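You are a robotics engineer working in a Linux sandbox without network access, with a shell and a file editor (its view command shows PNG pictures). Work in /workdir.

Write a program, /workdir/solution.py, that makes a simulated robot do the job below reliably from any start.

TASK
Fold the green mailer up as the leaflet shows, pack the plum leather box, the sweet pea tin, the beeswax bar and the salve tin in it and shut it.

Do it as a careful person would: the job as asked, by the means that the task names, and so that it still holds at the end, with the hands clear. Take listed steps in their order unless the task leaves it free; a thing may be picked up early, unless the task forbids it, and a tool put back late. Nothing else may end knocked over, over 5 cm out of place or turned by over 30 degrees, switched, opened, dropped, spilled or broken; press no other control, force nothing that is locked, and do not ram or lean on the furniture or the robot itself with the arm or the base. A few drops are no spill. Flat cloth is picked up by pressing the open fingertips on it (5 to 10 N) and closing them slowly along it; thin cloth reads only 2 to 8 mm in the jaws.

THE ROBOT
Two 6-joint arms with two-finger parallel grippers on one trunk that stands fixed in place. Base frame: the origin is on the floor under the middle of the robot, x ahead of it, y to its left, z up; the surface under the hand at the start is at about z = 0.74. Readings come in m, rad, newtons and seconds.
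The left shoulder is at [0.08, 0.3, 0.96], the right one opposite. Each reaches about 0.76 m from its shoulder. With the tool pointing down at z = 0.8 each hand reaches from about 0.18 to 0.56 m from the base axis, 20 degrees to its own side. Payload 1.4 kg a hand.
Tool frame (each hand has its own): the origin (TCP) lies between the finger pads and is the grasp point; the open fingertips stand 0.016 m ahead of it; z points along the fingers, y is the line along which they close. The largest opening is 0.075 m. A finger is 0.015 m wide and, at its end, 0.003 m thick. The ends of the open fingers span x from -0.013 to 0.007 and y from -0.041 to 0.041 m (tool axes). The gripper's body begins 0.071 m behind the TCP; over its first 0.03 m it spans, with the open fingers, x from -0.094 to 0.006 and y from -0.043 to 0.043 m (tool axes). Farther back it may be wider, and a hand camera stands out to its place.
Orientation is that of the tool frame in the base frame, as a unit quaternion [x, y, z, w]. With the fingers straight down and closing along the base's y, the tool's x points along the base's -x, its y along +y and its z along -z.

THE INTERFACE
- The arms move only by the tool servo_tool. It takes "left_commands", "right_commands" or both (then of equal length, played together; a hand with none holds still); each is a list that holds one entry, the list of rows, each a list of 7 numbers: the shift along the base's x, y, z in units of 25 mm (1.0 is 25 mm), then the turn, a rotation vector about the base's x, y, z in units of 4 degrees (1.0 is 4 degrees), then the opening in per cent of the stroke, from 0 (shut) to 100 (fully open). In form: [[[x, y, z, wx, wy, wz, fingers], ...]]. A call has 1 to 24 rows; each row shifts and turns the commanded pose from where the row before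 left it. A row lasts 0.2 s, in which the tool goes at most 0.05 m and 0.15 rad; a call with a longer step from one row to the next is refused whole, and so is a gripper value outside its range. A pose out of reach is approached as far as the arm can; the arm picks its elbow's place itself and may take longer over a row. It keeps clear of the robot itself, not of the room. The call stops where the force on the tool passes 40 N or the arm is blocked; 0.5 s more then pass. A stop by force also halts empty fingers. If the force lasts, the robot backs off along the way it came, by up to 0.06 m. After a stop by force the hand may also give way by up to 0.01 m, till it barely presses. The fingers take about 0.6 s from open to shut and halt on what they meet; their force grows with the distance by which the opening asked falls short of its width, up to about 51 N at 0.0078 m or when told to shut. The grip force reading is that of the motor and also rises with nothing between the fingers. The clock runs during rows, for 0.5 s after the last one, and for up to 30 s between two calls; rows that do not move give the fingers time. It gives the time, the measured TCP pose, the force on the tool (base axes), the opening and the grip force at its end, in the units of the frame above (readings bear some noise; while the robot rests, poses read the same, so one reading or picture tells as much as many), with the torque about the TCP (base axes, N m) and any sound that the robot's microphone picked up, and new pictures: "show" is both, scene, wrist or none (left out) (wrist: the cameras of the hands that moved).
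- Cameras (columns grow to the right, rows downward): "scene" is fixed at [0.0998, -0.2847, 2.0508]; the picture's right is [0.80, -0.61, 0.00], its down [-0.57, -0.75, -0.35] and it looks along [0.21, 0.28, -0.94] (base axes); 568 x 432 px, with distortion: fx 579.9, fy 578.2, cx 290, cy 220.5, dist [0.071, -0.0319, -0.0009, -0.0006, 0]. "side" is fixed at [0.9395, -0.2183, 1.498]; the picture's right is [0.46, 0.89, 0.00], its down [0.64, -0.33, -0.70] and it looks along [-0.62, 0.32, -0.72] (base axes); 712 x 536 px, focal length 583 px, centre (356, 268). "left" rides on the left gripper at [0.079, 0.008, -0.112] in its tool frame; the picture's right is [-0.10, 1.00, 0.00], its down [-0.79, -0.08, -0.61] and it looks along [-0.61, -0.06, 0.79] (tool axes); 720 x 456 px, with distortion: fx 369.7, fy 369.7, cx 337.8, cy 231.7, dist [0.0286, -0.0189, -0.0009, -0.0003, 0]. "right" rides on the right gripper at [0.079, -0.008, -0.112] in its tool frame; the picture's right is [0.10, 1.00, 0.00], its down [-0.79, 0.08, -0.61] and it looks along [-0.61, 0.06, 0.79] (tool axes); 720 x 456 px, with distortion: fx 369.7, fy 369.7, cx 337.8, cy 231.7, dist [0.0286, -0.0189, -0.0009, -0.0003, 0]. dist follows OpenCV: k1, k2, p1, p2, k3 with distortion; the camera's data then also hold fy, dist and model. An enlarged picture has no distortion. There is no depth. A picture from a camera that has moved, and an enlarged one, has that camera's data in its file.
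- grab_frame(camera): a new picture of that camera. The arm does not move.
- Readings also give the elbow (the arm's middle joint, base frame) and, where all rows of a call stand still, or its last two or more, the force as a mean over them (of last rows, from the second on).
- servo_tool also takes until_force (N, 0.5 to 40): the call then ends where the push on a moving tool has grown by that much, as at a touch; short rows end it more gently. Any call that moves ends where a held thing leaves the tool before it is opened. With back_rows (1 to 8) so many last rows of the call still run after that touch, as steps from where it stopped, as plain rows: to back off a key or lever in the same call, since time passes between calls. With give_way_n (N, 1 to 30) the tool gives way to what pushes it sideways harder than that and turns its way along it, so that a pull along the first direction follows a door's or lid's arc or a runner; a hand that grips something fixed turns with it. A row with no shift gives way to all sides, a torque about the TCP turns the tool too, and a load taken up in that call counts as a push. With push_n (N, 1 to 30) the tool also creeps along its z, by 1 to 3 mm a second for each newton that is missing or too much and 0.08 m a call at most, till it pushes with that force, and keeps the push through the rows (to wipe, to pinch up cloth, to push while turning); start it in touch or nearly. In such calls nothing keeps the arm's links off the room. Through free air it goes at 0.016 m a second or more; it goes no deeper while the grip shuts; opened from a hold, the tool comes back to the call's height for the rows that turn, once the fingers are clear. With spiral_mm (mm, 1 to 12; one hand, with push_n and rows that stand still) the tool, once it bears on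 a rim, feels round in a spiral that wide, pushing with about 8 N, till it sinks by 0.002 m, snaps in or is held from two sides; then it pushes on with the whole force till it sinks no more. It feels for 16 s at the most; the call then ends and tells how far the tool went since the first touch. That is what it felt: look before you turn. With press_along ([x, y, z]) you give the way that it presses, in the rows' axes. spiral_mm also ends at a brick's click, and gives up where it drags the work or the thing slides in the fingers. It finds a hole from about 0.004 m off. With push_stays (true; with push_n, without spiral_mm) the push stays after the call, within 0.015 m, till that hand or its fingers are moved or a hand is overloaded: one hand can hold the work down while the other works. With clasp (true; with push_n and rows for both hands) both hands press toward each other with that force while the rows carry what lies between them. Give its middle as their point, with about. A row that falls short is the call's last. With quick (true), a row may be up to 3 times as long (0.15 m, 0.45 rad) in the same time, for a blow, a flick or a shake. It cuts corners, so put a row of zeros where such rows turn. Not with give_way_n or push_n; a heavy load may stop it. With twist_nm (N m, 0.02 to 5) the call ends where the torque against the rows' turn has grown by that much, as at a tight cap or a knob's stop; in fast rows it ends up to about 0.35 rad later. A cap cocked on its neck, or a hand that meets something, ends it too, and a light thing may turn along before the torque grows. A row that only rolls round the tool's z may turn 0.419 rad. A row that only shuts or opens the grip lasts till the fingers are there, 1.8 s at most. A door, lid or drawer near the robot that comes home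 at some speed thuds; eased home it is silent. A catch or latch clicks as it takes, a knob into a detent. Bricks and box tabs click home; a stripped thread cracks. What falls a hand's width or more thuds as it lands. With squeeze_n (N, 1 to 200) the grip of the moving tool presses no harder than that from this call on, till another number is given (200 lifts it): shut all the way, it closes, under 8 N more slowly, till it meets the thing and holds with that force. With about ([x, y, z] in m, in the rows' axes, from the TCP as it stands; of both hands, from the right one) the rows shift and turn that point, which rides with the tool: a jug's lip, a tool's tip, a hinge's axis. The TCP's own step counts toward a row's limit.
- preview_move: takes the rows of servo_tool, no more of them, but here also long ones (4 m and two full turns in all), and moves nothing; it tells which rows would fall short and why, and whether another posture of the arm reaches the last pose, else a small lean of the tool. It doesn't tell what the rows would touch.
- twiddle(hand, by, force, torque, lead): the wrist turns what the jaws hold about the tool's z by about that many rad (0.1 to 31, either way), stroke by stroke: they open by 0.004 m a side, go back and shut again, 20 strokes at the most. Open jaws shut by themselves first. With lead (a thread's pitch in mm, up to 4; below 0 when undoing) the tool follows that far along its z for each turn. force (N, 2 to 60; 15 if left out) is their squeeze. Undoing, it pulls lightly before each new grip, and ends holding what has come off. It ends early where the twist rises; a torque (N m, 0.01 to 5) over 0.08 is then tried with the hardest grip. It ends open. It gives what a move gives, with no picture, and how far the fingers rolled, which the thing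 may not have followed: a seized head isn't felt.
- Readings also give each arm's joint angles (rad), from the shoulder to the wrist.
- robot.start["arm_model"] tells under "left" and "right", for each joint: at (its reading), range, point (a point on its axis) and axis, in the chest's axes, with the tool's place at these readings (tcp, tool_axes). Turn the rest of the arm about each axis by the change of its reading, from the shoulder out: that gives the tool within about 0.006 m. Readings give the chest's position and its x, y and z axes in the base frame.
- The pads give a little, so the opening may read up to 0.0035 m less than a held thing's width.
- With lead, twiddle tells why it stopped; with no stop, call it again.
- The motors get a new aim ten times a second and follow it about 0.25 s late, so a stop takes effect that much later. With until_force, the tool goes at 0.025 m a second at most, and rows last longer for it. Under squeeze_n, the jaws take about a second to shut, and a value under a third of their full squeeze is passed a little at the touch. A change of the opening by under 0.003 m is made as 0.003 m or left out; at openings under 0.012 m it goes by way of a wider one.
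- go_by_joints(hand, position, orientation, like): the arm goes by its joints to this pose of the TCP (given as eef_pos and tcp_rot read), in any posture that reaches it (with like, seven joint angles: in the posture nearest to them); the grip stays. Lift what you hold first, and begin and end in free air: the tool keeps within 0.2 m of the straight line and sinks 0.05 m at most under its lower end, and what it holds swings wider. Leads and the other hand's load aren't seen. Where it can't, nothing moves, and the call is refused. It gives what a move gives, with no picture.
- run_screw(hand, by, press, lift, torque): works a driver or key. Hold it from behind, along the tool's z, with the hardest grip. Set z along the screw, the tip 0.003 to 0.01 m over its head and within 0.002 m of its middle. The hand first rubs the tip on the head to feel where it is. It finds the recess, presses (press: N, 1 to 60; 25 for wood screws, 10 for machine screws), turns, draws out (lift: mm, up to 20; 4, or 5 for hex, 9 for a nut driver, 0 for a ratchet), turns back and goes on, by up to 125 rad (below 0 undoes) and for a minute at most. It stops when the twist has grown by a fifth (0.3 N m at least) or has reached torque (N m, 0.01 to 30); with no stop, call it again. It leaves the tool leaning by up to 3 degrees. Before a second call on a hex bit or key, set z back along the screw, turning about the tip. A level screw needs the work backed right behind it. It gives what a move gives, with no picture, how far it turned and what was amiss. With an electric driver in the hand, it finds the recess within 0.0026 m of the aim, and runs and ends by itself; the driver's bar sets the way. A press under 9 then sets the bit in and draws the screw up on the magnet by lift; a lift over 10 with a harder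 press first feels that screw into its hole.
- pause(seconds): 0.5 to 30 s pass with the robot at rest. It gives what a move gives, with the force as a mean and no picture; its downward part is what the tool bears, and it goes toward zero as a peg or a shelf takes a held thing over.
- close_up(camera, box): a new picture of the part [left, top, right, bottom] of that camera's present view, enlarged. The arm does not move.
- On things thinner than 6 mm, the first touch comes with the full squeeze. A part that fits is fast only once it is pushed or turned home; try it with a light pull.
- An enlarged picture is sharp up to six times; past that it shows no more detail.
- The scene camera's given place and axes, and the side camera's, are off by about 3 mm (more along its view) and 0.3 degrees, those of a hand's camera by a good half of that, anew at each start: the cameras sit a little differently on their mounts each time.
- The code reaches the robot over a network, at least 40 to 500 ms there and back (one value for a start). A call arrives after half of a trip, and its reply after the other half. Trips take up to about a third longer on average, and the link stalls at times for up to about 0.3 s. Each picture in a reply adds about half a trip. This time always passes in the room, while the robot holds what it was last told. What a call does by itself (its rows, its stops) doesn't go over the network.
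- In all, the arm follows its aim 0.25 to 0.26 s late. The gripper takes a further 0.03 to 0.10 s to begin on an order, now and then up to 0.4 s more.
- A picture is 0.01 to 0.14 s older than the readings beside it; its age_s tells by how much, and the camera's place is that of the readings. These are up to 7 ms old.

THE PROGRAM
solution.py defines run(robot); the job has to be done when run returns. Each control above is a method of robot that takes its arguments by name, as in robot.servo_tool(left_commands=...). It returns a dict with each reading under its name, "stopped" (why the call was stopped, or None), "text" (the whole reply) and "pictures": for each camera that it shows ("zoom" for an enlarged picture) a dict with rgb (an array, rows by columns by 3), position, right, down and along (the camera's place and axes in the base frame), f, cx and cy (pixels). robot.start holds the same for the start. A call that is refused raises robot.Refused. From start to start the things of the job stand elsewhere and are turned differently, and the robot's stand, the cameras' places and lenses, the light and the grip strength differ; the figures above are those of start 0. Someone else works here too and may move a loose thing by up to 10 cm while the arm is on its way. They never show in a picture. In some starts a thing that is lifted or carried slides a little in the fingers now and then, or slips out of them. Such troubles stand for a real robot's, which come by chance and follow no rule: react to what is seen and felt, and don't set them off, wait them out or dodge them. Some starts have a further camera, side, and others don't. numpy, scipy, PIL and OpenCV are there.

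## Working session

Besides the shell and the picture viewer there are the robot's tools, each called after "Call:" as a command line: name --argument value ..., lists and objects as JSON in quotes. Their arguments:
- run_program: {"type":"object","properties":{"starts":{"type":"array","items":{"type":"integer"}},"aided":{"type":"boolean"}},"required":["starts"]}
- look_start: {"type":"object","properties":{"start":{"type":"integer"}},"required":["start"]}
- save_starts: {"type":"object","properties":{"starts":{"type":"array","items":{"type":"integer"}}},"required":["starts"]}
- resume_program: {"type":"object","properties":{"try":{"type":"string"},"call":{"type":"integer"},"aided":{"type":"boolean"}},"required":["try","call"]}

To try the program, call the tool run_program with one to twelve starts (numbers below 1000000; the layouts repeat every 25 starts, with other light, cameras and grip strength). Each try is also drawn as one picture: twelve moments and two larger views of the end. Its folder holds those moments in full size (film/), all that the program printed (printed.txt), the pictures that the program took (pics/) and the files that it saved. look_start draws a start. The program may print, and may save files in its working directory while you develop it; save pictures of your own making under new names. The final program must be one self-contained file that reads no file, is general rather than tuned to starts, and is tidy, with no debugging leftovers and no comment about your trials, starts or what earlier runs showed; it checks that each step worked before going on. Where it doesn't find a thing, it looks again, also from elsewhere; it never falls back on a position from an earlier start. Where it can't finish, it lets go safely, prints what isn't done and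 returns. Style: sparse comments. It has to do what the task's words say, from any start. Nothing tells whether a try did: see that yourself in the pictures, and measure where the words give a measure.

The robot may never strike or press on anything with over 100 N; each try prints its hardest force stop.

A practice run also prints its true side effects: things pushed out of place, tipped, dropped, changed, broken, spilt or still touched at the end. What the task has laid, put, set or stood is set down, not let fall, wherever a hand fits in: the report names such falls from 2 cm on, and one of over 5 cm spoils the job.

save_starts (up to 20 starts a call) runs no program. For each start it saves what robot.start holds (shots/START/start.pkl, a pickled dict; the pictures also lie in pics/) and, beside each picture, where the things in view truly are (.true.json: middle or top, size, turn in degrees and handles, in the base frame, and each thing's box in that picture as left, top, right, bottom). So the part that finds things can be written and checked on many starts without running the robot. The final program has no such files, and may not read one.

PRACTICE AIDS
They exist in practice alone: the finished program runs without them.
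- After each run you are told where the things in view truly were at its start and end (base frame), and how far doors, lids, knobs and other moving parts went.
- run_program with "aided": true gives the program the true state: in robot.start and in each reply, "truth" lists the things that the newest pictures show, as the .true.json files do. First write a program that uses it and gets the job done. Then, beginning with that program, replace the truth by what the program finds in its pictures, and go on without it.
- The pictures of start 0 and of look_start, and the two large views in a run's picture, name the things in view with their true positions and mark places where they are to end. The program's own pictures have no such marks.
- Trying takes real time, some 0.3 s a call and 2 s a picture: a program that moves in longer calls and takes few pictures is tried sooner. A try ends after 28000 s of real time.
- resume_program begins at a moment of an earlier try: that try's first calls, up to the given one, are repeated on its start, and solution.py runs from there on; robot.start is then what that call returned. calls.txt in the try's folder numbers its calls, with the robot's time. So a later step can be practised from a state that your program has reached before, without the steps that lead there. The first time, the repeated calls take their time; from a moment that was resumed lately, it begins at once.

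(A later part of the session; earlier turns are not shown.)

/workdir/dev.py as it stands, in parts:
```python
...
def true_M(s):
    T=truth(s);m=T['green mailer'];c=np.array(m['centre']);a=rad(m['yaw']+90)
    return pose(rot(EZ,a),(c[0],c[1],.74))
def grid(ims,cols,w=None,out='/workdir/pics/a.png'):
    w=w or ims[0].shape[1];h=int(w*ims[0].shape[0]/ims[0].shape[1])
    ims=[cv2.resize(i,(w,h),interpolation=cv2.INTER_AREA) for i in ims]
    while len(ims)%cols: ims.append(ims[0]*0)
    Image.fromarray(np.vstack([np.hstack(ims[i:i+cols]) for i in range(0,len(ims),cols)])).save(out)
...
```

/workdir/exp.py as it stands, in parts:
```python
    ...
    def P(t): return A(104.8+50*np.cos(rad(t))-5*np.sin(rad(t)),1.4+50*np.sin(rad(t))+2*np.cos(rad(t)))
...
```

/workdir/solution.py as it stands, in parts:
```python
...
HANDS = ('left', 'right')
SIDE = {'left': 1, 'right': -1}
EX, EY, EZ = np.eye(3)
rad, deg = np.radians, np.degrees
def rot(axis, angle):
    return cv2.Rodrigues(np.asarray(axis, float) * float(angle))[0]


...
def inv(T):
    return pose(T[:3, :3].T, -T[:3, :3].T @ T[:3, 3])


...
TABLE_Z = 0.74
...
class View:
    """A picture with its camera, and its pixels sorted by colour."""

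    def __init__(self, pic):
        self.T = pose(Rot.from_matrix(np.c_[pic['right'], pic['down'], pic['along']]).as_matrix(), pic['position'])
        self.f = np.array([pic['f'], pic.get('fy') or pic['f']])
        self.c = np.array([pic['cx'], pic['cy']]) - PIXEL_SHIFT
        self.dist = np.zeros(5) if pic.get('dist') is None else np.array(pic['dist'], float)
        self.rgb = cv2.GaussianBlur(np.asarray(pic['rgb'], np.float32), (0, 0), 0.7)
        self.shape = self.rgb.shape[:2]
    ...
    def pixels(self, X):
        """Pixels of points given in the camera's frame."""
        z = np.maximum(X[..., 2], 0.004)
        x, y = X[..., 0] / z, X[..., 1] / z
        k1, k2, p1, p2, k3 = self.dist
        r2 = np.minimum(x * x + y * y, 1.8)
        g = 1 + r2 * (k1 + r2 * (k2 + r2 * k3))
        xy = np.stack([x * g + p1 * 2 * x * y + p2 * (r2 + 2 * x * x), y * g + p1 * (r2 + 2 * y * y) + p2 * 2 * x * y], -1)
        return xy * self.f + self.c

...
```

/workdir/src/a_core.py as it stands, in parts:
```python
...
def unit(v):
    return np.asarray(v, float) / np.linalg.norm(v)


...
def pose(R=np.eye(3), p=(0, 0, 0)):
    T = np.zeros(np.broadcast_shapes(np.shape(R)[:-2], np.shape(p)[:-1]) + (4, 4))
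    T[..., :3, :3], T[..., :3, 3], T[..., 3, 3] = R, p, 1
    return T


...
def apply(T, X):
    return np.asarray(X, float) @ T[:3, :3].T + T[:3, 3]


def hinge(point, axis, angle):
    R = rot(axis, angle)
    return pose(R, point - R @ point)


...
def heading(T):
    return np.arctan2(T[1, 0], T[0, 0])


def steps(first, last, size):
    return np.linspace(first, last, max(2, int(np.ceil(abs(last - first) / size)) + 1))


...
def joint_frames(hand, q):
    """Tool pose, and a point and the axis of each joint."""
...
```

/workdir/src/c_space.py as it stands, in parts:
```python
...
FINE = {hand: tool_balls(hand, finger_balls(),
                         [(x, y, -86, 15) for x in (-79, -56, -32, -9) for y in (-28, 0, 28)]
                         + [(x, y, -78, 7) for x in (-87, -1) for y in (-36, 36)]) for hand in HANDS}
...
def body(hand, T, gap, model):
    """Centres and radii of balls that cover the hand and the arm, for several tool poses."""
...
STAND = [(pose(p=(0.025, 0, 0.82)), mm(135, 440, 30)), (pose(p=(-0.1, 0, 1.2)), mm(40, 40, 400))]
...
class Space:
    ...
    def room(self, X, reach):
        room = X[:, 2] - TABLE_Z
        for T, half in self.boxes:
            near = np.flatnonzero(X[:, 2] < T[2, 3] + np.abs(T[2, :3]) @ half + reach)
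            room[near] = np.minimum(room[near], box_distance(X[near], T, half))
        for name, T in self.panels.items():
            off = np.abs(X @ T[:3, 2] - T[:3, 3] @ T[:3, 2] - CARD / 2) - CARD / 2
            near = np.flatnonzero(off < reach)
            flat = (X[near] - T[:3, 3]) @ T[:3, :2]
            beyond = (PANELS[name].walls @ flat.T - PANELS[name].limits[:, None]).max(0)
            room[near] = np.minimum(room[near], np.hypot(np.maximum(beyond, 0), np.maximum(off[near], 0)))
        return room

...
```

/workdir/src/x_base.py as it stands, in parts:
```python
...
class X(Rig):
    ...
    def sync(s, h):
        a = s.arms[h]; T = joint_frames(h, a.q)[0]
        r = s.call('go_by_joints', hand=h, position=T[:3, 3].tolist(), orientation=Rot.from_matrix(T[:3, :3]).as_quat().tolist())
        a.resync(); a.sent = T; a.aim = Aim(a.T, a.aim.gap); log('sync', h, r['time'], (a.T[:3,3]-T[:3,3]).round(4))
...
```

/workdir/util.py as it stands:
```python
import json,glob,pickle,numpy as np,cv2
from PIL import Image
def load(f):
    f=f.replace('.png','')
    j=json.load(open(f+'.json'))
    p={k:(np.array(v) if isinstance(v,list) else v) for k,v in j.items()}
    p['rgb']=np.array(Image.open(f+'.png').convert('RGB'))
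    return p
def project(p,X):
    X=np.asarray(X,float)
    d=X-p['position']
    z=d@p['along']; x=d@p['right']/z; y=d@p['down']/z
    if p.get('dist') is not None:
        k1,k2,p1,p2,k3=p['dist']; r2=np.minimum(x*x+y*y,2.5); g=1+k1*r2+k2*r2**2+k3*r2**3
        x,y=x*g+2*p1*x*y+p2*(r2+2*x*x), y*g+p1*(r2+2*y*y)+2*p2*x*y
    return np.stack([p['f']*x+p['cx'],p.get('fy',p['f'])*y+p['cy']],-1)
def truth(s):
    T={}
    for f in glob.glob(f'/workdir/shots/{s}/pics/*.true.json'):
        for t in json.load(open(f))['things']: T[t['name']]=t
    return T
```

View /workdir/pics/a.png

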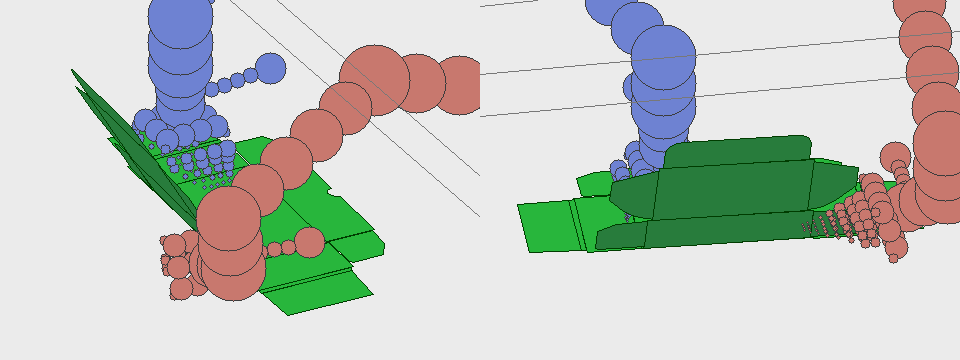

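```bash
cd /workdir && cat > src/b_model.py <<'EOF'


# The blank, in its own frame: origin under the middle of the floor, x toward the lid, y to the left.
CARD = 0.0028


class Panel:
    def __init__(self, parent, point, axis, outline, holes=()):
        self.parent, self.axis, self.point = parent, np.array(axis, float), mm(*point, 500 * CARD)
        self.rings = [np.array(ring, float) / 1000 for ring in (outline, *holes)]
        hull = cv2.convexHull(np.array(outline, np.float32))[:, 0] / 1000
        sides = np.roll(hull, -1, 0) - hull
        self.walls = np.c_[sides[:, 1], -sides[:, 0]] / np.linalg.norm(sides, axis=1)[:, None]
        self.limits = (self.walls * hull).sum(1)
        spots, normals = [], []
        for k, ring in enumerate(self.rings):
            ahead = np.roll(ring, -1, 0)
            sense = np.sign((ring[:, 0] * ahead[:, 1] - ring[:, 1] * ahead[:, 0]).sum()) * (-1 if k else 1)
            for a, b in zip(ring, ahead):
                n = int(round(np.linalg.norm(b - a) / 0.005))
                for t in (np.arange(n) + 0.5) / max(n, 1):
                    spots.append([*(a + t * (b - a)), 0])
                    normals.append(sense * unit([b[1] - a[1], a[0] - b[0], 0]))
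        self.spots, self.normals = np.array(spots), np.array(normals)

    def beyond(self, flat):
        return (self.walls @ flat.T - self.limits[:, None]).max(0)


def make_panels():
    def both(half):
        return half + [(x, -y) for x, y in half[::-1]]

    def wide(half):
        return half + [(-x, y) for x, y in half[::-1]]

    slots = [[(a * 21.5, b * 98.8), (a * 49, b * 98.8), (a * 49, b * 104), (a * 21.5, b * 104)]
             for a in (1, -1) for b in (1, -1)]
    panels = {
        'floor': Panel(None, (0, 0), EZ, both([(-66.5, 108.2), (66.5, 108.2)]), slots),
        'front': Panel('floor', (-66.5, 0), EY, both(
            [(-123.3, 2), (-124.8, 5.6), (-128.4, 9.5), (-134, 11.3), (-134, 105), (-66.5, 105)])),
        'back': Panel('floor', (66.5, 0), -EY, both([(66.5, 105), (134.2, 105)])),
        'lid': Panel('back', (134.2, 0), -EY, both([(134.2, 97.5), (263.5, 97.5)])),
        'tuck': Panel('lid', (263.5, 0), -EY, both(
            [(263.5, 91.8), (302, 91.8), (311, 90.3), (317.7, 86.5), (323.3, 78.8), (325, 70)]))}
    ear = [(70, 104.8), (70, 162.5), (73.5, 166.6), (116, 166.6), (129, 142.5), (131.3, 104.8)]
    for hand, s in SIDE.items():
        for name, parent, at, outline in (
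                ('front ear', 'front', 104.8, [(-x, y) for x, y in ear]),
                ('back ear', 'back', 104.8, ear),
                ('outer', 'floor', 108.2, wide([(68, 108.2), (68, 176.3)])),
                ('top', hand + ' outer', 176.3, wide([(64, 176.3), (64, 183.1)])),
                ('inner', hand + ' top', 183.1, wide([(62.8, 183.1), (60.5, 248.3)])),
                ('wing', 'lid', 96, [(137, 96), (139, 106.5), (143, 115), (151, 126), (162.3, 136.3),
                                     (191.8, 155.2), (235.8, 155.2), (257.6, 96)])):
            panels[f'{hand} {name}'] = Panel(parent, (0, s * at), s * EX, [(x, s * y) for x, y in outline])
    for name, panel in panels.items():
        outside = (panel.spots + 0.0007 * panel.normals)[:, :2]
        panel.cut = np.all([other.beyond(outside) > 0 for other in panels.values() if other is not panel], 0)
        panel.chain = [] if panel.parent is None else panels[panel.parent].chain + [name]
    return panels


PANELS = make_panels()
FOLDS = [name for name in PANELS if name != 'floor']


def panel_poses(M, angles):
    """Pose of each panel, from the floor's pose and the fold angles in degrees."""
    poses = {'floor': M}
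    for name in FOLDS:
        panel = PANELS[name]
        poses[name] = poses[panel.parent] @ hinge(panel.point, panel.axis, rad(angles.get(name, 0)))
    return poses


def first_hit(eye, targets, poses, skip=None):
    """How far along each ray (1 at its target) the first panel lies."""
    nearest = np.full(len(targets), np.inf)
    for name, T in poses.items():
        if name != skip:
            start = (eye - T[:3, 3]) @ T[:3, :3]
            rays = (targets - eye) @ T[:3, :3]
            t = (np.clip(start[2], 0, CARD) - start[2]) / (rays[:, 2] + 1e-12)
            hit = (t > 0) & (PANELS[name].beyond(start[:2] + t[:, None] * rays[:, :2]) < 0)
            nearest[hit] = np.minimum(nearest[hit], t[hit])
    return nearest
EOF
sed -i 's/            beyond = (PANELS\[name\].walls @ flat.T - PANELS\[name\].limits\[:, None\]).max(0)/            beyond = PANELS[name].beyond(flat)/' src/c_space.py
cat > src/d_view.py <<'EOF'


CORNERS = np.array([[a, b, c] for a in (-1, 1) for b in (-1, 1) for c in (-1, 1)])


class View:
    """A picture with its camera, and its pixels sorted by colour."""

    def __init__(self, camera, picture, joints):
        self.camera, self.joints = camera, joints
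        axes = np.c_[picture['right'], picture['down'], picture['along']]
        self.T = self.given = pose(Rot.from_matrix(axes).as_matrix(), picture['position'])
        self.f = np.array([picture['f'], picture.get('fy') or picture['f']])
        self.c = np.array([picture['cx'], picture['cy']]) - 0.5
        self.dist = np.zeros(5) if picture.get('dist') is None else np.array(picture['dist'], float)
        self.rgb = cv2.GaussianBlur(np.asarray(picture['rgb'], np.float32), (0, 0), 0.7)
        self.shape = self.rgb.shape[:2]
        r, g, b = cv2.split(self.rgb)
        self.tint = g - np.maximum(r, b)
        self.green = self.tint / (self.rgb.max(-1) + 12)
        self.hidden = np.zeros(self.shape, np.uint8)

    def pixels(self, X):
        """Pixels of points given in the camera's frame."""
        z = np.maximum(X[..., 2], 0.004)
        x, y = X[..., 0] / z, X[..., 1] / z
        k1, k2, p1, p2, k3 = self.dist
        r2 = np.minimum(x * x + y * y, 1.8)
        g = 1 + r2 * (k1 + r2 * (k2 + r2 * k3))
        xy = np.stack([x * g + p1 * 2 * x * y + p2 * (r2 + 2 * x * x), y * g + p1 * (r2 + 2 * y * y) + p2 * 2 * x * y], -1)
        return xy * self.f + self.c

    def project(self, X):
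        return self.pixels(apply(inv(self.T), X))

    def depth(self, X):
        return (X - self.T[:3, 3]) @ self.T[:3, 2]

    def sample(self, image, uv, outside=0):
        flat = np.ascontiguousarray(uv, np.float32).reshape(-1, 2)
        padded = np.resize(flat, (max(1, -(-len(flat) // 1000)), 1000, 2))
        got = cv2.remap(image, padded, None, cv2.INTER_LINEAR, borderMode=cv2.BORDER_CONSTANT, borderValue=outside)
        return got.reshape((-1,) + image.shape[2:])[:len(flat)].reshape(uv.shape[:-1] + image.shape[2:])

    def shows(self, uv):
        return self.sample(self.hidden, uv, 1) == 0

    def hide(self, balls, boxes):
        self.hidden[:] = 0
        for X, radii in balls:
            for uv, z, r in zip(self.project(X), self.depth(X), radii):
                if z > r + 0.03 and np.abs(uv).max() < 3000:
                    cv2.circle(self.hidden, tuple(np.round(uv).astype(int)), int(self.f[0] * (1.15 * r + 0.003) / z), 1, -1)
        for T, half in boxes:
            X = apply(T, CORNERS * half)
            if self.depth(X).min() > 0.03:
                cv2.fillConvexPoly(self.hidden, cv2.convexHull(np.clip(self.project(X), -9e3, 9e3).astype(np.int32)), 1)

    def edges(self, poses, names):
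        """For each panel: the points where its face should be seen to end, and the way out in the picture."""
        eye, found = self.T[:3, 3], []
        for name in names:
            panel, T = PANELS[name], poses[name]
            spots = panel.spots + CARD * EZ * (apply(inv(T), eye)[2] > 0)
            X, out = apply(T, spots), panel.normals @ T[:3, :3].T
            sight = eye - X
            sight /= np.linalg.norm(sight, axis=1)[:, None]
            uv, scale = self.project(X), self.f[0] / np.maximum(self.depth(X), 0.01)
            along = np.cross(T[:3, 2], out)
            t = self.project(X + 0.001 * along) - uv
            n = np.c_[t[:, 1], -t[:, 0]] / (np.linalg.norm(t, axis=1)[:, None] + 1e-9)
            n *= np.where(((self.project(X + 0.001 * out) - uv) * n).sum(1) < 0, -1, 1)[:, None]
            ok = (self.depth(X) > 0.04) & self.shows(uv) & (np.abs(sight @ T[:3, 2]) * scale > 70)
            across = np.cross(along, sight)
            across *= (np.sign((across * out).sum(1)) / (np.linalg.norm(across, axis=1) + 1e-9))[:, None]
            rim = np.abs((across @ T[:3, 2])) * CARD * scale * ((sight * out).sum(1) > 0) * panel.cut
            found.append((name, spots[ok], X[ok], uv[ok], n[ok], across[ok] / scale[ok, None], rim[ok]))
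        edges = []
        for name, spots, X, uv, n, pixel, rim in found:
            if len(X):
                front = first_hit(eye, np.r_[X - 2 * pixel, X + 2.5 * pixel], poses, name).reshape(2, -1)
                ok = (front.min(0) > 0.998) & ((rim > 1.3) | (front[1] == np.inf))
                edges.append((name, spots[ok], uv[ok], n[ok]))
        return edges

    def green_ends(self, uv, n, reach):
        """How far along n the nearest end of the green lies; nan where there is none within reach."""
        most = int(reach.max())
        offsets = np.arange(-most - 3, most + 4)
        line = uv[:, None] + offsets[:, None] * n[:, None]
        green, tint, clear = self.sample(self.green, line), self.sample(self.tint, line), self.shows(line)
        drop = tint[:, 2:-4] - tint[:, 4:-2]
        before, after = np.maximum(green[:, :-6], green[:, 1:-5]), np.minimum(green[:, 4:-2], green[:, 5:-1])
        good = (before > 0.06) & (after < 0.45 * before) & clear[:, :-6] & clear[:, 6:] & (drop > 3)
        good[:, 1:-1] &= (drop[:, 1:-1] >= drop[:, :-2]) & (drop[:, 1:-1] > drop[:, 2:])
        good[:, [0, -1]] = False
        good &= np.abs(offsets[3:-3]) <= reach[:, None]
        k = np.clip(np.where(good, np.abs(offsets[3:-3]), 1e3).argmin(1), 1, 2 * most - 1)
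        a, b, c = (drop[np.arange(len(k)), k + d] for d in (-1, 0, 1))
        return np.where(good.any(1), offsets[k + 3] + 0.5 * (a - c) / np.minimum(a - 2 * b + c, -1e-6), np.nan)


def twists(axes, points):
    return np.c_[axes, np.cross(points, axes)]


def slides(axes):
    return np.c_[np.zeros((len(axes), 3)), axes]


def nudge(T, d):
    return T @ pose(rot(d[3:], 1), d[:3])


class Belief:
    """What is known of the joints' offsets, the cameras' places, the mailer's place and its fold angles."""

    def __init__(self):
        def mount(shift, turn):
            return [shift / 1000] * 3 + [rad(turn)] * 3

        parts = {'place': [0.015, 0.015, rad(3)], 'scene': mount(6, 0.35), 'side': mount(6, 0.35)}
        for hand in HANDS:
            parts.update({hand + ' joints': rad([1, 1, 1.3, 2, 2, 2]), hand: mount(1.7, 0.2), hand + ' play': mount(0.6, 0.12)})
        parts.update({name: [rad(0.1)] for name in FOLDS})
        ends = np.cumsum([len(part) for part in parts.values()])
        self.at = {name: slice(end - len(part), end) for (name, part), end in zip(parts.items(), ends)}
        self.first = np.concatenate(list(parts.values()))
        self.x, self.P = np.zeros(ends[-1]), np.diag(self.first ** 2)

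    def __getitem__(self, name):
        return self.x[self.at[name]]

    def set(self, name, value, sigma):
        at = self.at[name]
        self.x[at], self.P[at], self.P[:, at] = value, 0, 0
        self.P[at, at] = np.diag(np.broadcast_to(np.square(sigma), at.stop - at.start))

    def loosen(self, name, sigma):
        at = self.at[name]
        self.P[at, at] += np.diag(np.broadcast_to(np.square(sigma), at.stop - at.start))

    def doubt(self, name):
        return np.sqrt(np.diag(self.P)[self.at[name]])

    @property
    def M(self):
        x, y, yaw = self['place']
        return pose(rot(EZ, yaw), (x, y, TABLE_Z))

    @property
    def angles(self):
        return {name: deg(self[name][0]) for name in FOLDS}

    def poses(self, changes=None):
        return panel_poses(self.M, {**self.angles, **(changes or {})})

    def tool(self, hand, q):
        return joint_frames(hand, q + self[hand + ' joints'])[0]

    def aim(self, view):
        """Put the view's camera where it is believed to be; returns how each unknown moves the world in it."""
        camera, moves = view.camera, np.zeros((len(self.x), 6))
        if camera in HANDS:
            q = view.joints[camera]
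            T, points, axes = joint_frames(camera, q + self[camera + ' joints'])
            view.T = nudge(T @ inv(joint_frames(camera, q)[0]) @ view.given, self[camera] + self[camera + ' play'])
            moves[self.at[camera + ' joints']] = -twists(axes, points)
        else:
            view.T = nudge(view.given, self[camera])
        axes = view.T[:3, :3].T
        for name in (camera, camera + ' play'):
            if name in self.at:
                moves[self.at[name]] = -np.r_[slides(axes), twists(axes, view.T[:3, 3])]
        moves[self.at['place']] = np.r_[slides([EX, EY]), twists([EZ], self.M[:3, 3])]
        return moves

    def rows(self, view, moves, poses, name, spots, n):
        X = apply(poses[name], spots)
        uv = view.project(X)
        slope = np.stack([((view.project(X + 1e-4 * e) - uv) * n).sum(1) / 1e-4 for e in np.eye(3)], 1)
        moves = moves.copy()
        for fold in PANELS[name].chain:
            T = poses[fold]
            moves[self.at[fold]] = twists([T[:3, :3] @ PANELS[fold].axis], apply(T, PANELS[fold].point))
        return np.c_[np.cross(X, slope), slope] @ moves.T, np.hypot(0.6, 0.0004 * np.linalg.norm(slope, axis=1))

    def fit(self, views, schedule=(1, 0.7, 0.5, 0.3, 0.17, 0.08, 0, 0)):
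        """Fit all unknowns to the card's edges; returns for each panel how many were expected and found."""
        for hand in HANDS:
            self.set(hand + ' play', 0, self.first[self.at[hand + ' play']])
        prior, root = self.x.copy(), np.linalg.cholesky(self.P + 1e-14 * np.eye(len(self.x)))
        H, u = np.eye(len(prior)), np.zeros(len(prior))
        for share in schedule:
            poses, parts, tally = self.poses(), [], {name: np.zeros(2) for name in PANELS}
            for view in views:
                moves = self.aim(view)
                for name, spots, uv, n in view.edges(poses, PANELS):
                    if len(spots):
                        J, noise = self.rows(view, moves, poses, name, spots, n)
                        J = J @ root
                        reach = np.clip(2.5 * share * np.linalg.norm(J, axis=1), 2 + 2 * noise, 55)
                        off = view.green_ends(uv, n, reach)
                        ok = np.isfinite(off)
                        tally[name] += len(ok), (np.abs(off[ok]) < 2.5 * noise[ok]).sum()
                        parts.append((J[ok], off[ok], np.maximum(noise, reach / 5)[ok]))
            if not parts:
                break
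            J, off, scale = (np.concatenate(part) for part in zip(*parts))
            step = np.zeros(len(u))
            for _ in range(6):
                w = 0.25 / (scale ** 2 + (off - J @ step) ** 2)
                H = J.T @ (w[:, None] * J) + np.eye(len(u))
                step = np.linalg.solve(H, J.T @ (w * off) - u)
            u += step
            self.x = prior + root @ u
        self.P = root @ np.linalg.solve(H, root.T)
        for view in views:
            self.aim(view)
        return tally

    def probes(self, view):
        """Points that should look green (+1) and points round them that should not (-1), in the mailer's frame."""
        poses = self.poses()
        inner = [apply(poses[name], (panel.spots - 0.008 * panel.normals)[::4]) for name, panel in PANELS.items() if 'top' not in name]
        outer = [apply(poses[name], (panel.spots + 0.012 * panel.normals)[::3]) for name, panel in PANELS.items()]
        inner, outer = np.concatenate(inner), np.concatenate(outer)
        outer = outer[first_hit(view.T[:3, 3], outer, poses) == np.inf]
        weights = np.r_[np.full(len(inner), 1 / len(inner)), np.full(len(outer), -1 / max(len(outer), 1))]
        return apply(inv(self.M), np.r_[inner, outer]), weights

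    def search(self, views, span, turn):
        """Move the mailer to where its shape covers the green best; returns how well, from -1 to 1."""
        for step in (0.016, 0.004):
            shifts = np.arange(-span, span + 1e-6, step)
            shifts = np.stack(np.meshgrid(shifts, shifts, [0]), -1).reshape(-1, 1, 3)
            turns = steps(-turn, turn, 5 * step)
            score, seen = np.zeros((2, len(turns), len(shifts)))
            for view in views:
                X, weights = self.probes(view)
                green = np.clip(view.green / 0.05 - 1, -1, 1) * (view.hidden == 0)
                for k, angle in enumerate(turns):
                    uv = view.project(apply(self.M @ pose(rot(EZ, angle)), X) + shifts)
                    score[k] += view.sample(green, uv) @ weights
                    seen[k] += view.shows(uv) @ np.abs(weights)
            k, best = np.unravel_index((score / np.sqrt(seen + 0.3)).argmax(), score.shape)
            self.x[self.at['place']] += (*shifts[best, 0, :2], turns[k])
            span, turn = step, 5 * step
        return score[k, best] / (seen[k, best] + 0.1)

    def scan(self, views, fold):
        """Set a fold to the angle at which the most of its edges are seen."""
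        now, doubt = deg(self[fold][0]), deg(self.doubt(fold)[0])
        names = [name for name, panel in PANELS.items() if fold in panel.chain]
        angles, scores = steps(max(now - 3 * doubt, -20), min(now + 3 * doubt, 180), 3), []
        for angle in angles:
            poses, score = self.poses({fold: angle}), -((angle - now) / doubt) ** 2 / 2
            for view in views:
                edges = view.edges(poses, names)
                if sum(len(edge[1]) for edge in edges):
                    X = np.concatenate([apply(poses[name], spots) for name, spots, _, _ in edges])
                    uv, n = (np.concatenate([edge[k] for edge in edges]) for k in (2, 3))
                    reach = 2 + 0.002 * view.f[0] / view.depth(X)
                    off = np.nan_to_num(view.green_ends(uv, n, reach), nan=99)
                    score += (np.maximum(1 - (off / reach) ** 2, 0) - 0.4).sum()
            scores.append(score)
        self.set(fold, rad(angles[np.argmax(scores)]), rad(min(doubt, 4)))
EOF
cat >> dev.py <<'EOF'
def overlay(v,poses,marks=True):
    im=np.clip(255*(v.rgb/255)**.75,0,255).astype(np.uint8).copy()
    im[v.hidden>0,2]=170
    for name,p in PANELS.items():
        X=apply(poses[name],np.c_[p.rings[0],np.full(len(p.rings[0]),CARD*(apply(inv(poses[name]),v.T[:3,3])[2]>0))])
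        if v.depth(X).min()>.01 and not marks: cv2.polylines(im,[np.round(v.project(X)*16).astype(np.int32)],True,(255,255,0),1,cv2.LINE_AA,4)
    if marks:
      for name,sp,uv,n in v.edges(poses,PANELS):
        if not len(sp): continue
        off=v.green_ends(uv,n,np.full(len(uv),4.))
        for u,o in zip(uv,off): cv2.circle(im,tuple(np.round(u).astype(int)),1,(255,255,0) if abs(o)<2 else (255,0,0),-1)
    return im
def start_views(s):
    st=pickle.load(open(f'/workdir/shots/{s}/start.pkl','rb'))
    J={h:np.delete(st[h+'_joint angles'],2) for h in HANDS}
    return {c:View(c,p,J) for c,p in st['pictures'].items()}
def hide(b,v,gaps=(.075,.075)):
    b.aim(v)
    v.hide([(lambda X,r:(X[0],r))(*body(h,b.tool(h,v.joints[h])[None],g,FINE)) for h,g in zip(HANDS,gaps)],STAND[:1])
EOF
cat > t1.py <<'EOF'
from dev import *
ims=[]
for s in range(25):
    V=start_views(s);b=Belief();b.x[b.at['place']]=(.38,0,0);t=time.time()
    for v in V.values(): hide(b,v)
    q=b.search([V['scene']],.208,rad(45));t1=time.time()-t
    M=true_M(s);e=lambda:(((b.M[:2,3]-M[:2,3])*1000).round(1),round(deg(heading(b.M)-heading(M)),1))
    e0=e();ta=b.fit([V['scene']]);e1=e();f1=sum(ta.values())
    ta=b.fit([V['left'],V['right']])
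    print(s,round(q,2),round(t1,1),round(time.time()-t-t1,1),e0,e1,f1,e(),sum(ta.values()))
    if s in (2,3,4,8): ims+=[cv2.resize(overlay(V[c],b.poses()),(568,400)) for c in ('scene','left','right')]
grid(ims,3,500)
EOF
python t1.py
```

```text
0 0.9 0.4 0.4 (array([1., 5.]), np.float64(-1.4)) (array([ 0.2, -0. ]), np.float64(-0.6)) [356. 329.] (array([-0.7,  1.8]), np.float64(-0.2)) [525. 496.]
1 0.89 0.4 0.4 (array([2., 9.]), np.float64(0.3)) (array([-0.6,  5.3]), np.float64(0.5)) [306. 297.] (array([-0.3, -1.8]), np.float64(0.3)) [563. 522.]
2 0.87 0.4 0.5 (array([-4.,  7.]), np.float64(-0.4)) (array([-3.8,  6.5]), np.float64(0.1)) [362. 331.] (array([-0.5,  2.6]), np.float64(0.3)) [706. 657.]
3 0.89 0.4 0.4 (array([11., -5.]), np.float64(0.9)) (array([1. , 3.3]), np.float64(0.1)) [314. 298.] (array([ 5. , -5.3]), np.float64(-0.3)) [679. 620.]
4 0.9 0.4 0.4 (array([ 6., -4.]), np.float64(-0.5)) (array([-1.4,  0.6]), np.float64(-0.2)) [327. 320.] (array([ 0.5, -0.8]), np.float64(-0.3)) [548. 525.]
5 0.85 0.4 0.4 (array([ 5., -3.]), np.float64(-0.8)) (array([ 5. , -5.1]), np.float64(-0.2)) [341. 273.] (array([-4.4, -4.4]), np.float64(-0.4)) [731. 681.]
6 0.89 0.4 0.4 (array([-3.,  2.]), np.float64(-1.1)) (array([-1.7, -0.1]), np.float64(-0.6)) [392. 379.] (array([-10.8,   1. ]), np.float64(-0.8)) [478. 458.]
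7 0.9 0.4 0.4 (array([7., 6.]), np.float64(-0.3)) (array([3.1, 1.8]), np.float64(-0.1)) [428. 416.] (array([10.6,  1.1]), np.float64(-0.7)) [517. 475.]
8 0.83 0.4 0.4 (array([6., 1.]), np.float64(-0.2)) (array([ 3.6, -2.6]), np.float64(0.1)) [365. 318.] (array([-2.7,  3.5]), np.float64(0.4)) [695. 650.]
9 0.9 0.4 0.4 (array([2., 2.]), np.float64(0.8)) (array([3.2, 0.6]), np.float64(0.4)) [367. 351.] (array([-1.8, -1.4]), np.float64(0.3)) [571. 551.]
10 0.88 0.4 0.4 (array([ 9., -2.]), np.float64(0.5)) (array([ 7.4, -2.2]), np.float64(0.2)) [329. 314.] (array([-5.8,  3.9]), np.float64(0.1)) [715. 668.]
11 0.81 0.4 0.4 (array([ 5., -5.]), np.float64(-0.7)) (array([ 2.2, -3.7]), np.float64(-0.4)) [333. 292.] (array([-2.1,  4.3]), np.float64(-0.4)) [616. 580.]
12 0.88 0.4 0.4 (array([-7., -0.]), np.float64(0.9)) (array([-6.,  1.]), np.float64(0.4)) [320. 293.] (array([8.2, 2. ]), np.float64(0.3)) [627. 593.]
13 0.88 0.4 0.4 (array([ 2., -3.]), np.float64(0.1)) (array([ 1.5, -0.5]), np.float64(0.6)) [366. 353.] (array([ 0.1, -2.4]), np.float64(0.5)) [670. 634.]
14 0.9 0.4 0.4 (array([11., -4.]), np.float64(0.2)) (array([ 4.8, -6.7]), np.float64(-0.0)) [392. 370.] (array([-1.7, -3.4]), np.float64(0.2)) [585. 550.]
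15 0.84 0.4 0.4 (array([-0., -0.]), np.float64(-0.4)) (array([-2. , -1.5]), np.float64(-0.3)) [288. 269.] (array([ 7. , -6.4]), np.float64(-0.9)) [617. 567.]
16 0.86 0.4 0.4 (array([ -2., -10.]), np.float64(-0.6)) (array([-2.9, -5.6]), np.float64(-0.1)) [355. 322.] (array([-0.8,  1.1]), np.float64(0.1)) [774. 736.]
17 0.91 0.4 0.4 (array([-0.,  4.]), np.float64(-0.1)) (array([1.3, 2.8]), np.float64(0.1)) [455. 452.] (array([-6.7,  2.4]), np.float64(0.1)) [328. 308.]
18 0.88 0.4 0.4 (array([ 5., -1.]), np.float64(-0.4)) (array([ 0.1, -6.7]), np.float64(-0.3)) [313. 300.] (array([-5. , -0.5]), np.float64(-0.5)) [715. 662.]
19 0.87 0.4 0.4 (array([ 4., -0.]), np.float64(0.6)) (array([-0.4, -3.6]), np.float64(0.6)) [244. 215.] (array([1.1, 0.7]), np.float64(0.5)) [590. 557.]
20 0.84 0.4 0.4 (array([3., 5.]), np.float64(-1.1)) (array([0.4, 3.8]), np.float64(-0.1)) [343. 331.] (array([2.1, 4.7]), np.float64(0.3)) [687. 617.]
21 0.88 0.4 0.4 (array([ 5., -2.]), np.float64(0.9)) (array([ 0.8, -3. ]), np.float64(0.5)) [320. 302.] (array([-6.8, -2.2]), np.float64(0.2)) [692. 654.]
22 0.88 0.4 0.4 (array([-0.,  3.]), np.float64(0.1)) (array([-2.7,  0.9]), np.float64(0.4)) [349. 338.] (array([ 7.3, -0.7]), np.float64(0.2)) [593. 558.]
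23 0.86 0.4 0.4 (array([10.,  1.]), np.float64(0.5)) (array([ 4.7, -0.2]), np.float64(0.2)) [297. 255.] (array([-4.6, -4. ]), np.float64(-0.0)) [627. 582.]
24 0.85 0.4 0.4 (array([ 4., -9.]), np.float64(0.6)) (array([-0.5, -7.9]), np.float64(0.3)) [307. 290.] (array([-3.2, -4.3]), np.float64(0.1)) [582. 538.]
```

View /workdir/pics/a.png

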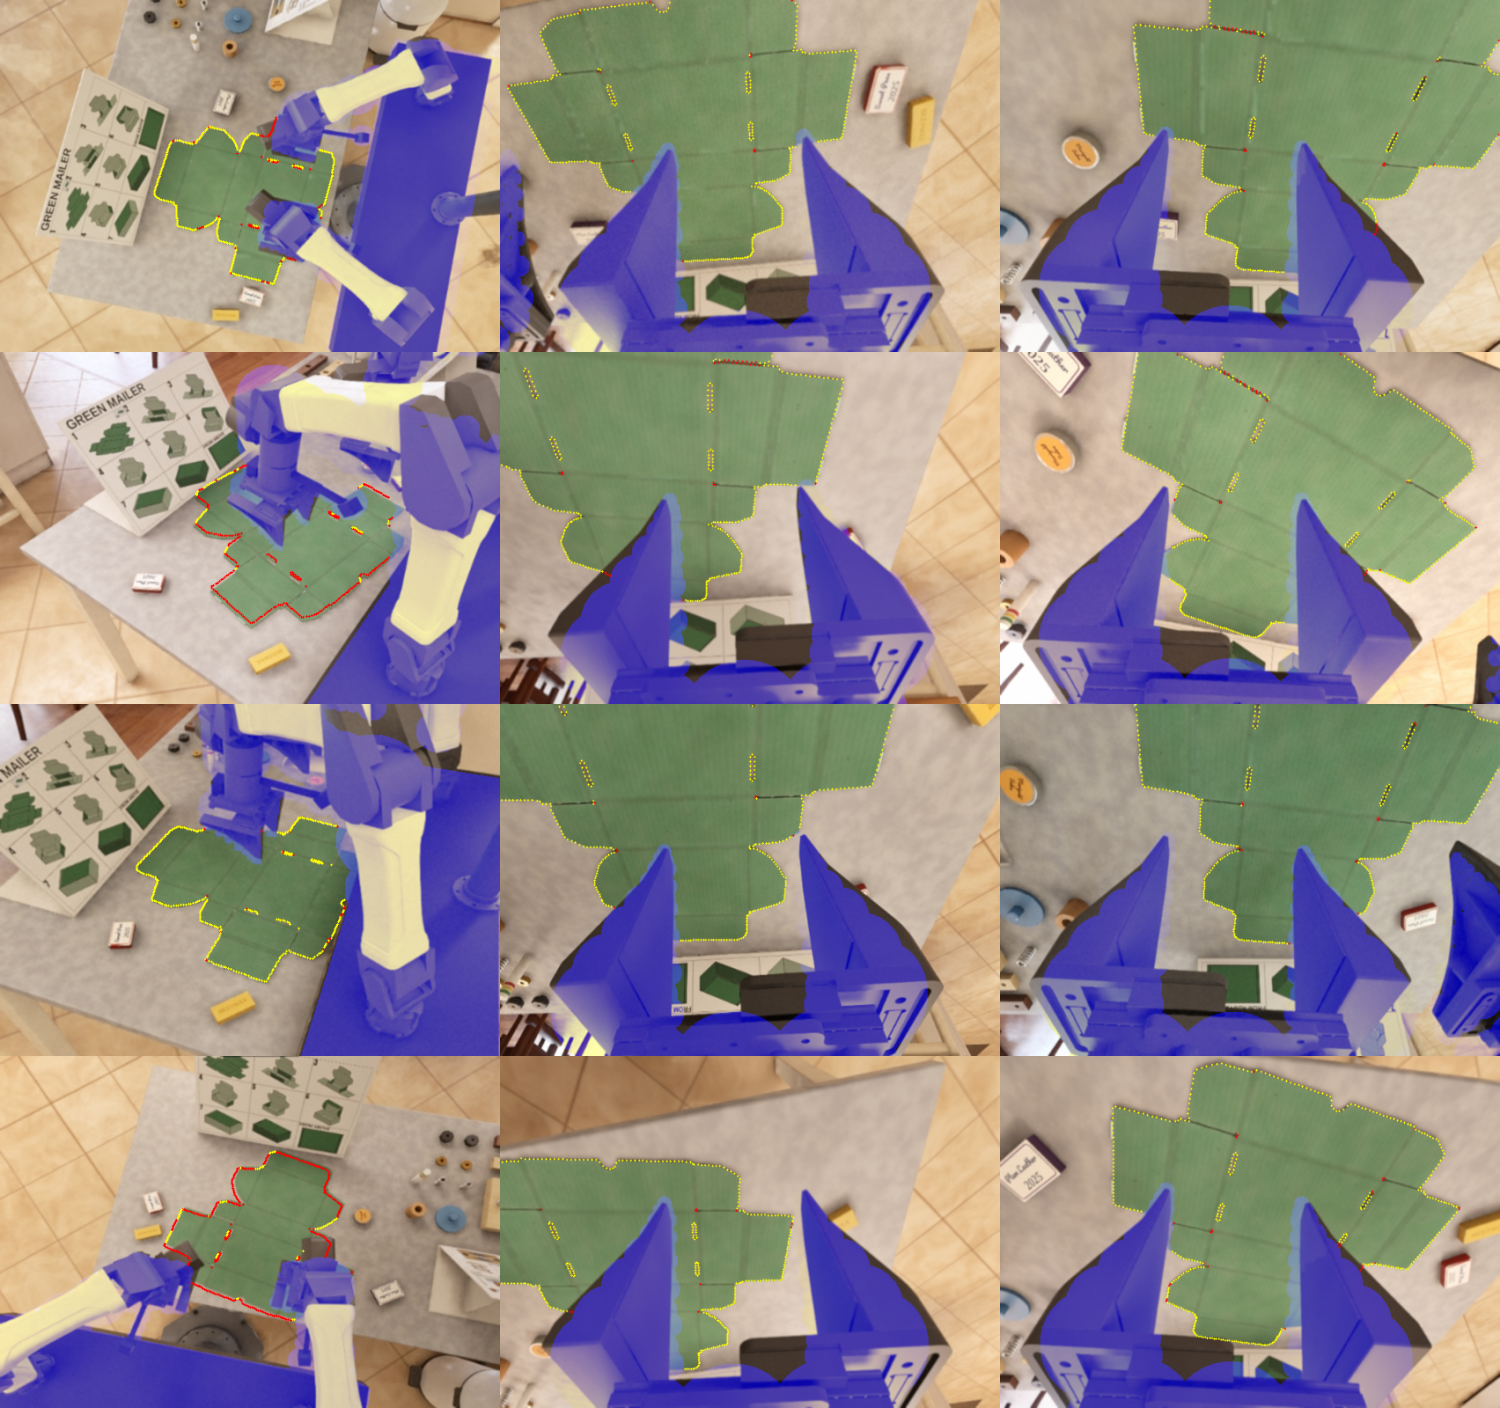

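```bash
cd /workdir && ls -la && ls src old old/src1 runs && cat mk.sh && wc -l src/*.py old/c_motion.py
```

```text
total 168
drwxr-xr-x  8 agent agent  4096 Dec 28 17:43 .
drwxr-xr-x 22 root  root   4096 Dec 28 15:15 ..
-rw-r--r--  1 agent agent   622 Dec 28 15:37 blank.py
-rw-r--r--  1 agent agent 40061 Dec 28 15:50 cal1.pkl
-rw-r--r--  1 agent agent  1370 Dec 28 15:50 cal1.py
-rw-r--r--  1 agent agent  2088 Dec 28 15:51 cal2.py
-rw-r--r--  1 agent agent  3308 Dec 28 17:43 dev.py
-rw-r--r--  1 agent agent  1560 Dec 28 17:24 exp.py
-rw-r--r--  1 agent agent  1103 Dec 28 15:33 geo.py
-rw-r--r--  1 agent agent   959 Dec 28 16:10 grip.py
-rw-r--r--  1 agent agent   771 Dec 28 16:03 ident.py
-rw-r--r--  1 agent agent   728 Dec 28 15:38 kin.py
-rwxr-xr-x  1 agent agent    44 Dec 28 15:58 last.sh
-rw-r--r--  1 agent agent   499 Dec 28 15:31 ls_truth.py
-rwxr-xr-x  1 agent agent    92 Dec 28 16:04 mk.sh
-rw-r--r--  1 agent agent   672 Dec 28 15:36 mont.py
drwxr-xr-x  3 agent agent  4096 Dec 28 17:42 old
drwxr-xr-x  2 agent agent  4096 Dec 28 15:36 pics
-rw-r--r--  1 agent agent   567 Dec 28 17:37 plate.py
drwxr-xr-x 14 agent agent  4096 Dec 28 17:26 runs
drwxr-xr-x 27 agent agent  4096 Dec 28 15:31 shots
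-rw-r--r--  1 agent agent 25249 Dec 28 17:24 solution.py
drwxr-xr-x  2 agent agent  4096 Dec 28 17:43 src
drwxr-xr-x  3 agent agent  4096 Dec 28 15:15 start0
-rw-r--r--  1 agent agent   631 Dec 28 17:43 t1.py
-rw-r--r--  1 agent agent   826 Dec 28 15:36 util.py
old:
c_motion.py
src1
view.py

old/src1:
a_core.py
b_model.py
c_motion.py
x_base.py

runs:
003_start3
004_start2
005_start2
006_start2
007_start5
008_start2
009_start2
010_start2
011_start2
012_start2
013_start2
014_start2

src:
a_core.py
b_model.py
c_space.py
d_view.py
x_base.py
#!/bin/bash
cat src/a_core.py src/b_model.py src/c_motion.py src/x_base.py $@ > solution.py
  116 src/a_core.py
   88 src/b_model.py
  219 src/c_space.py
  267 src/d_view.py
   82 src/x_base.py
  151 old/c_motion.py
  923 total
```

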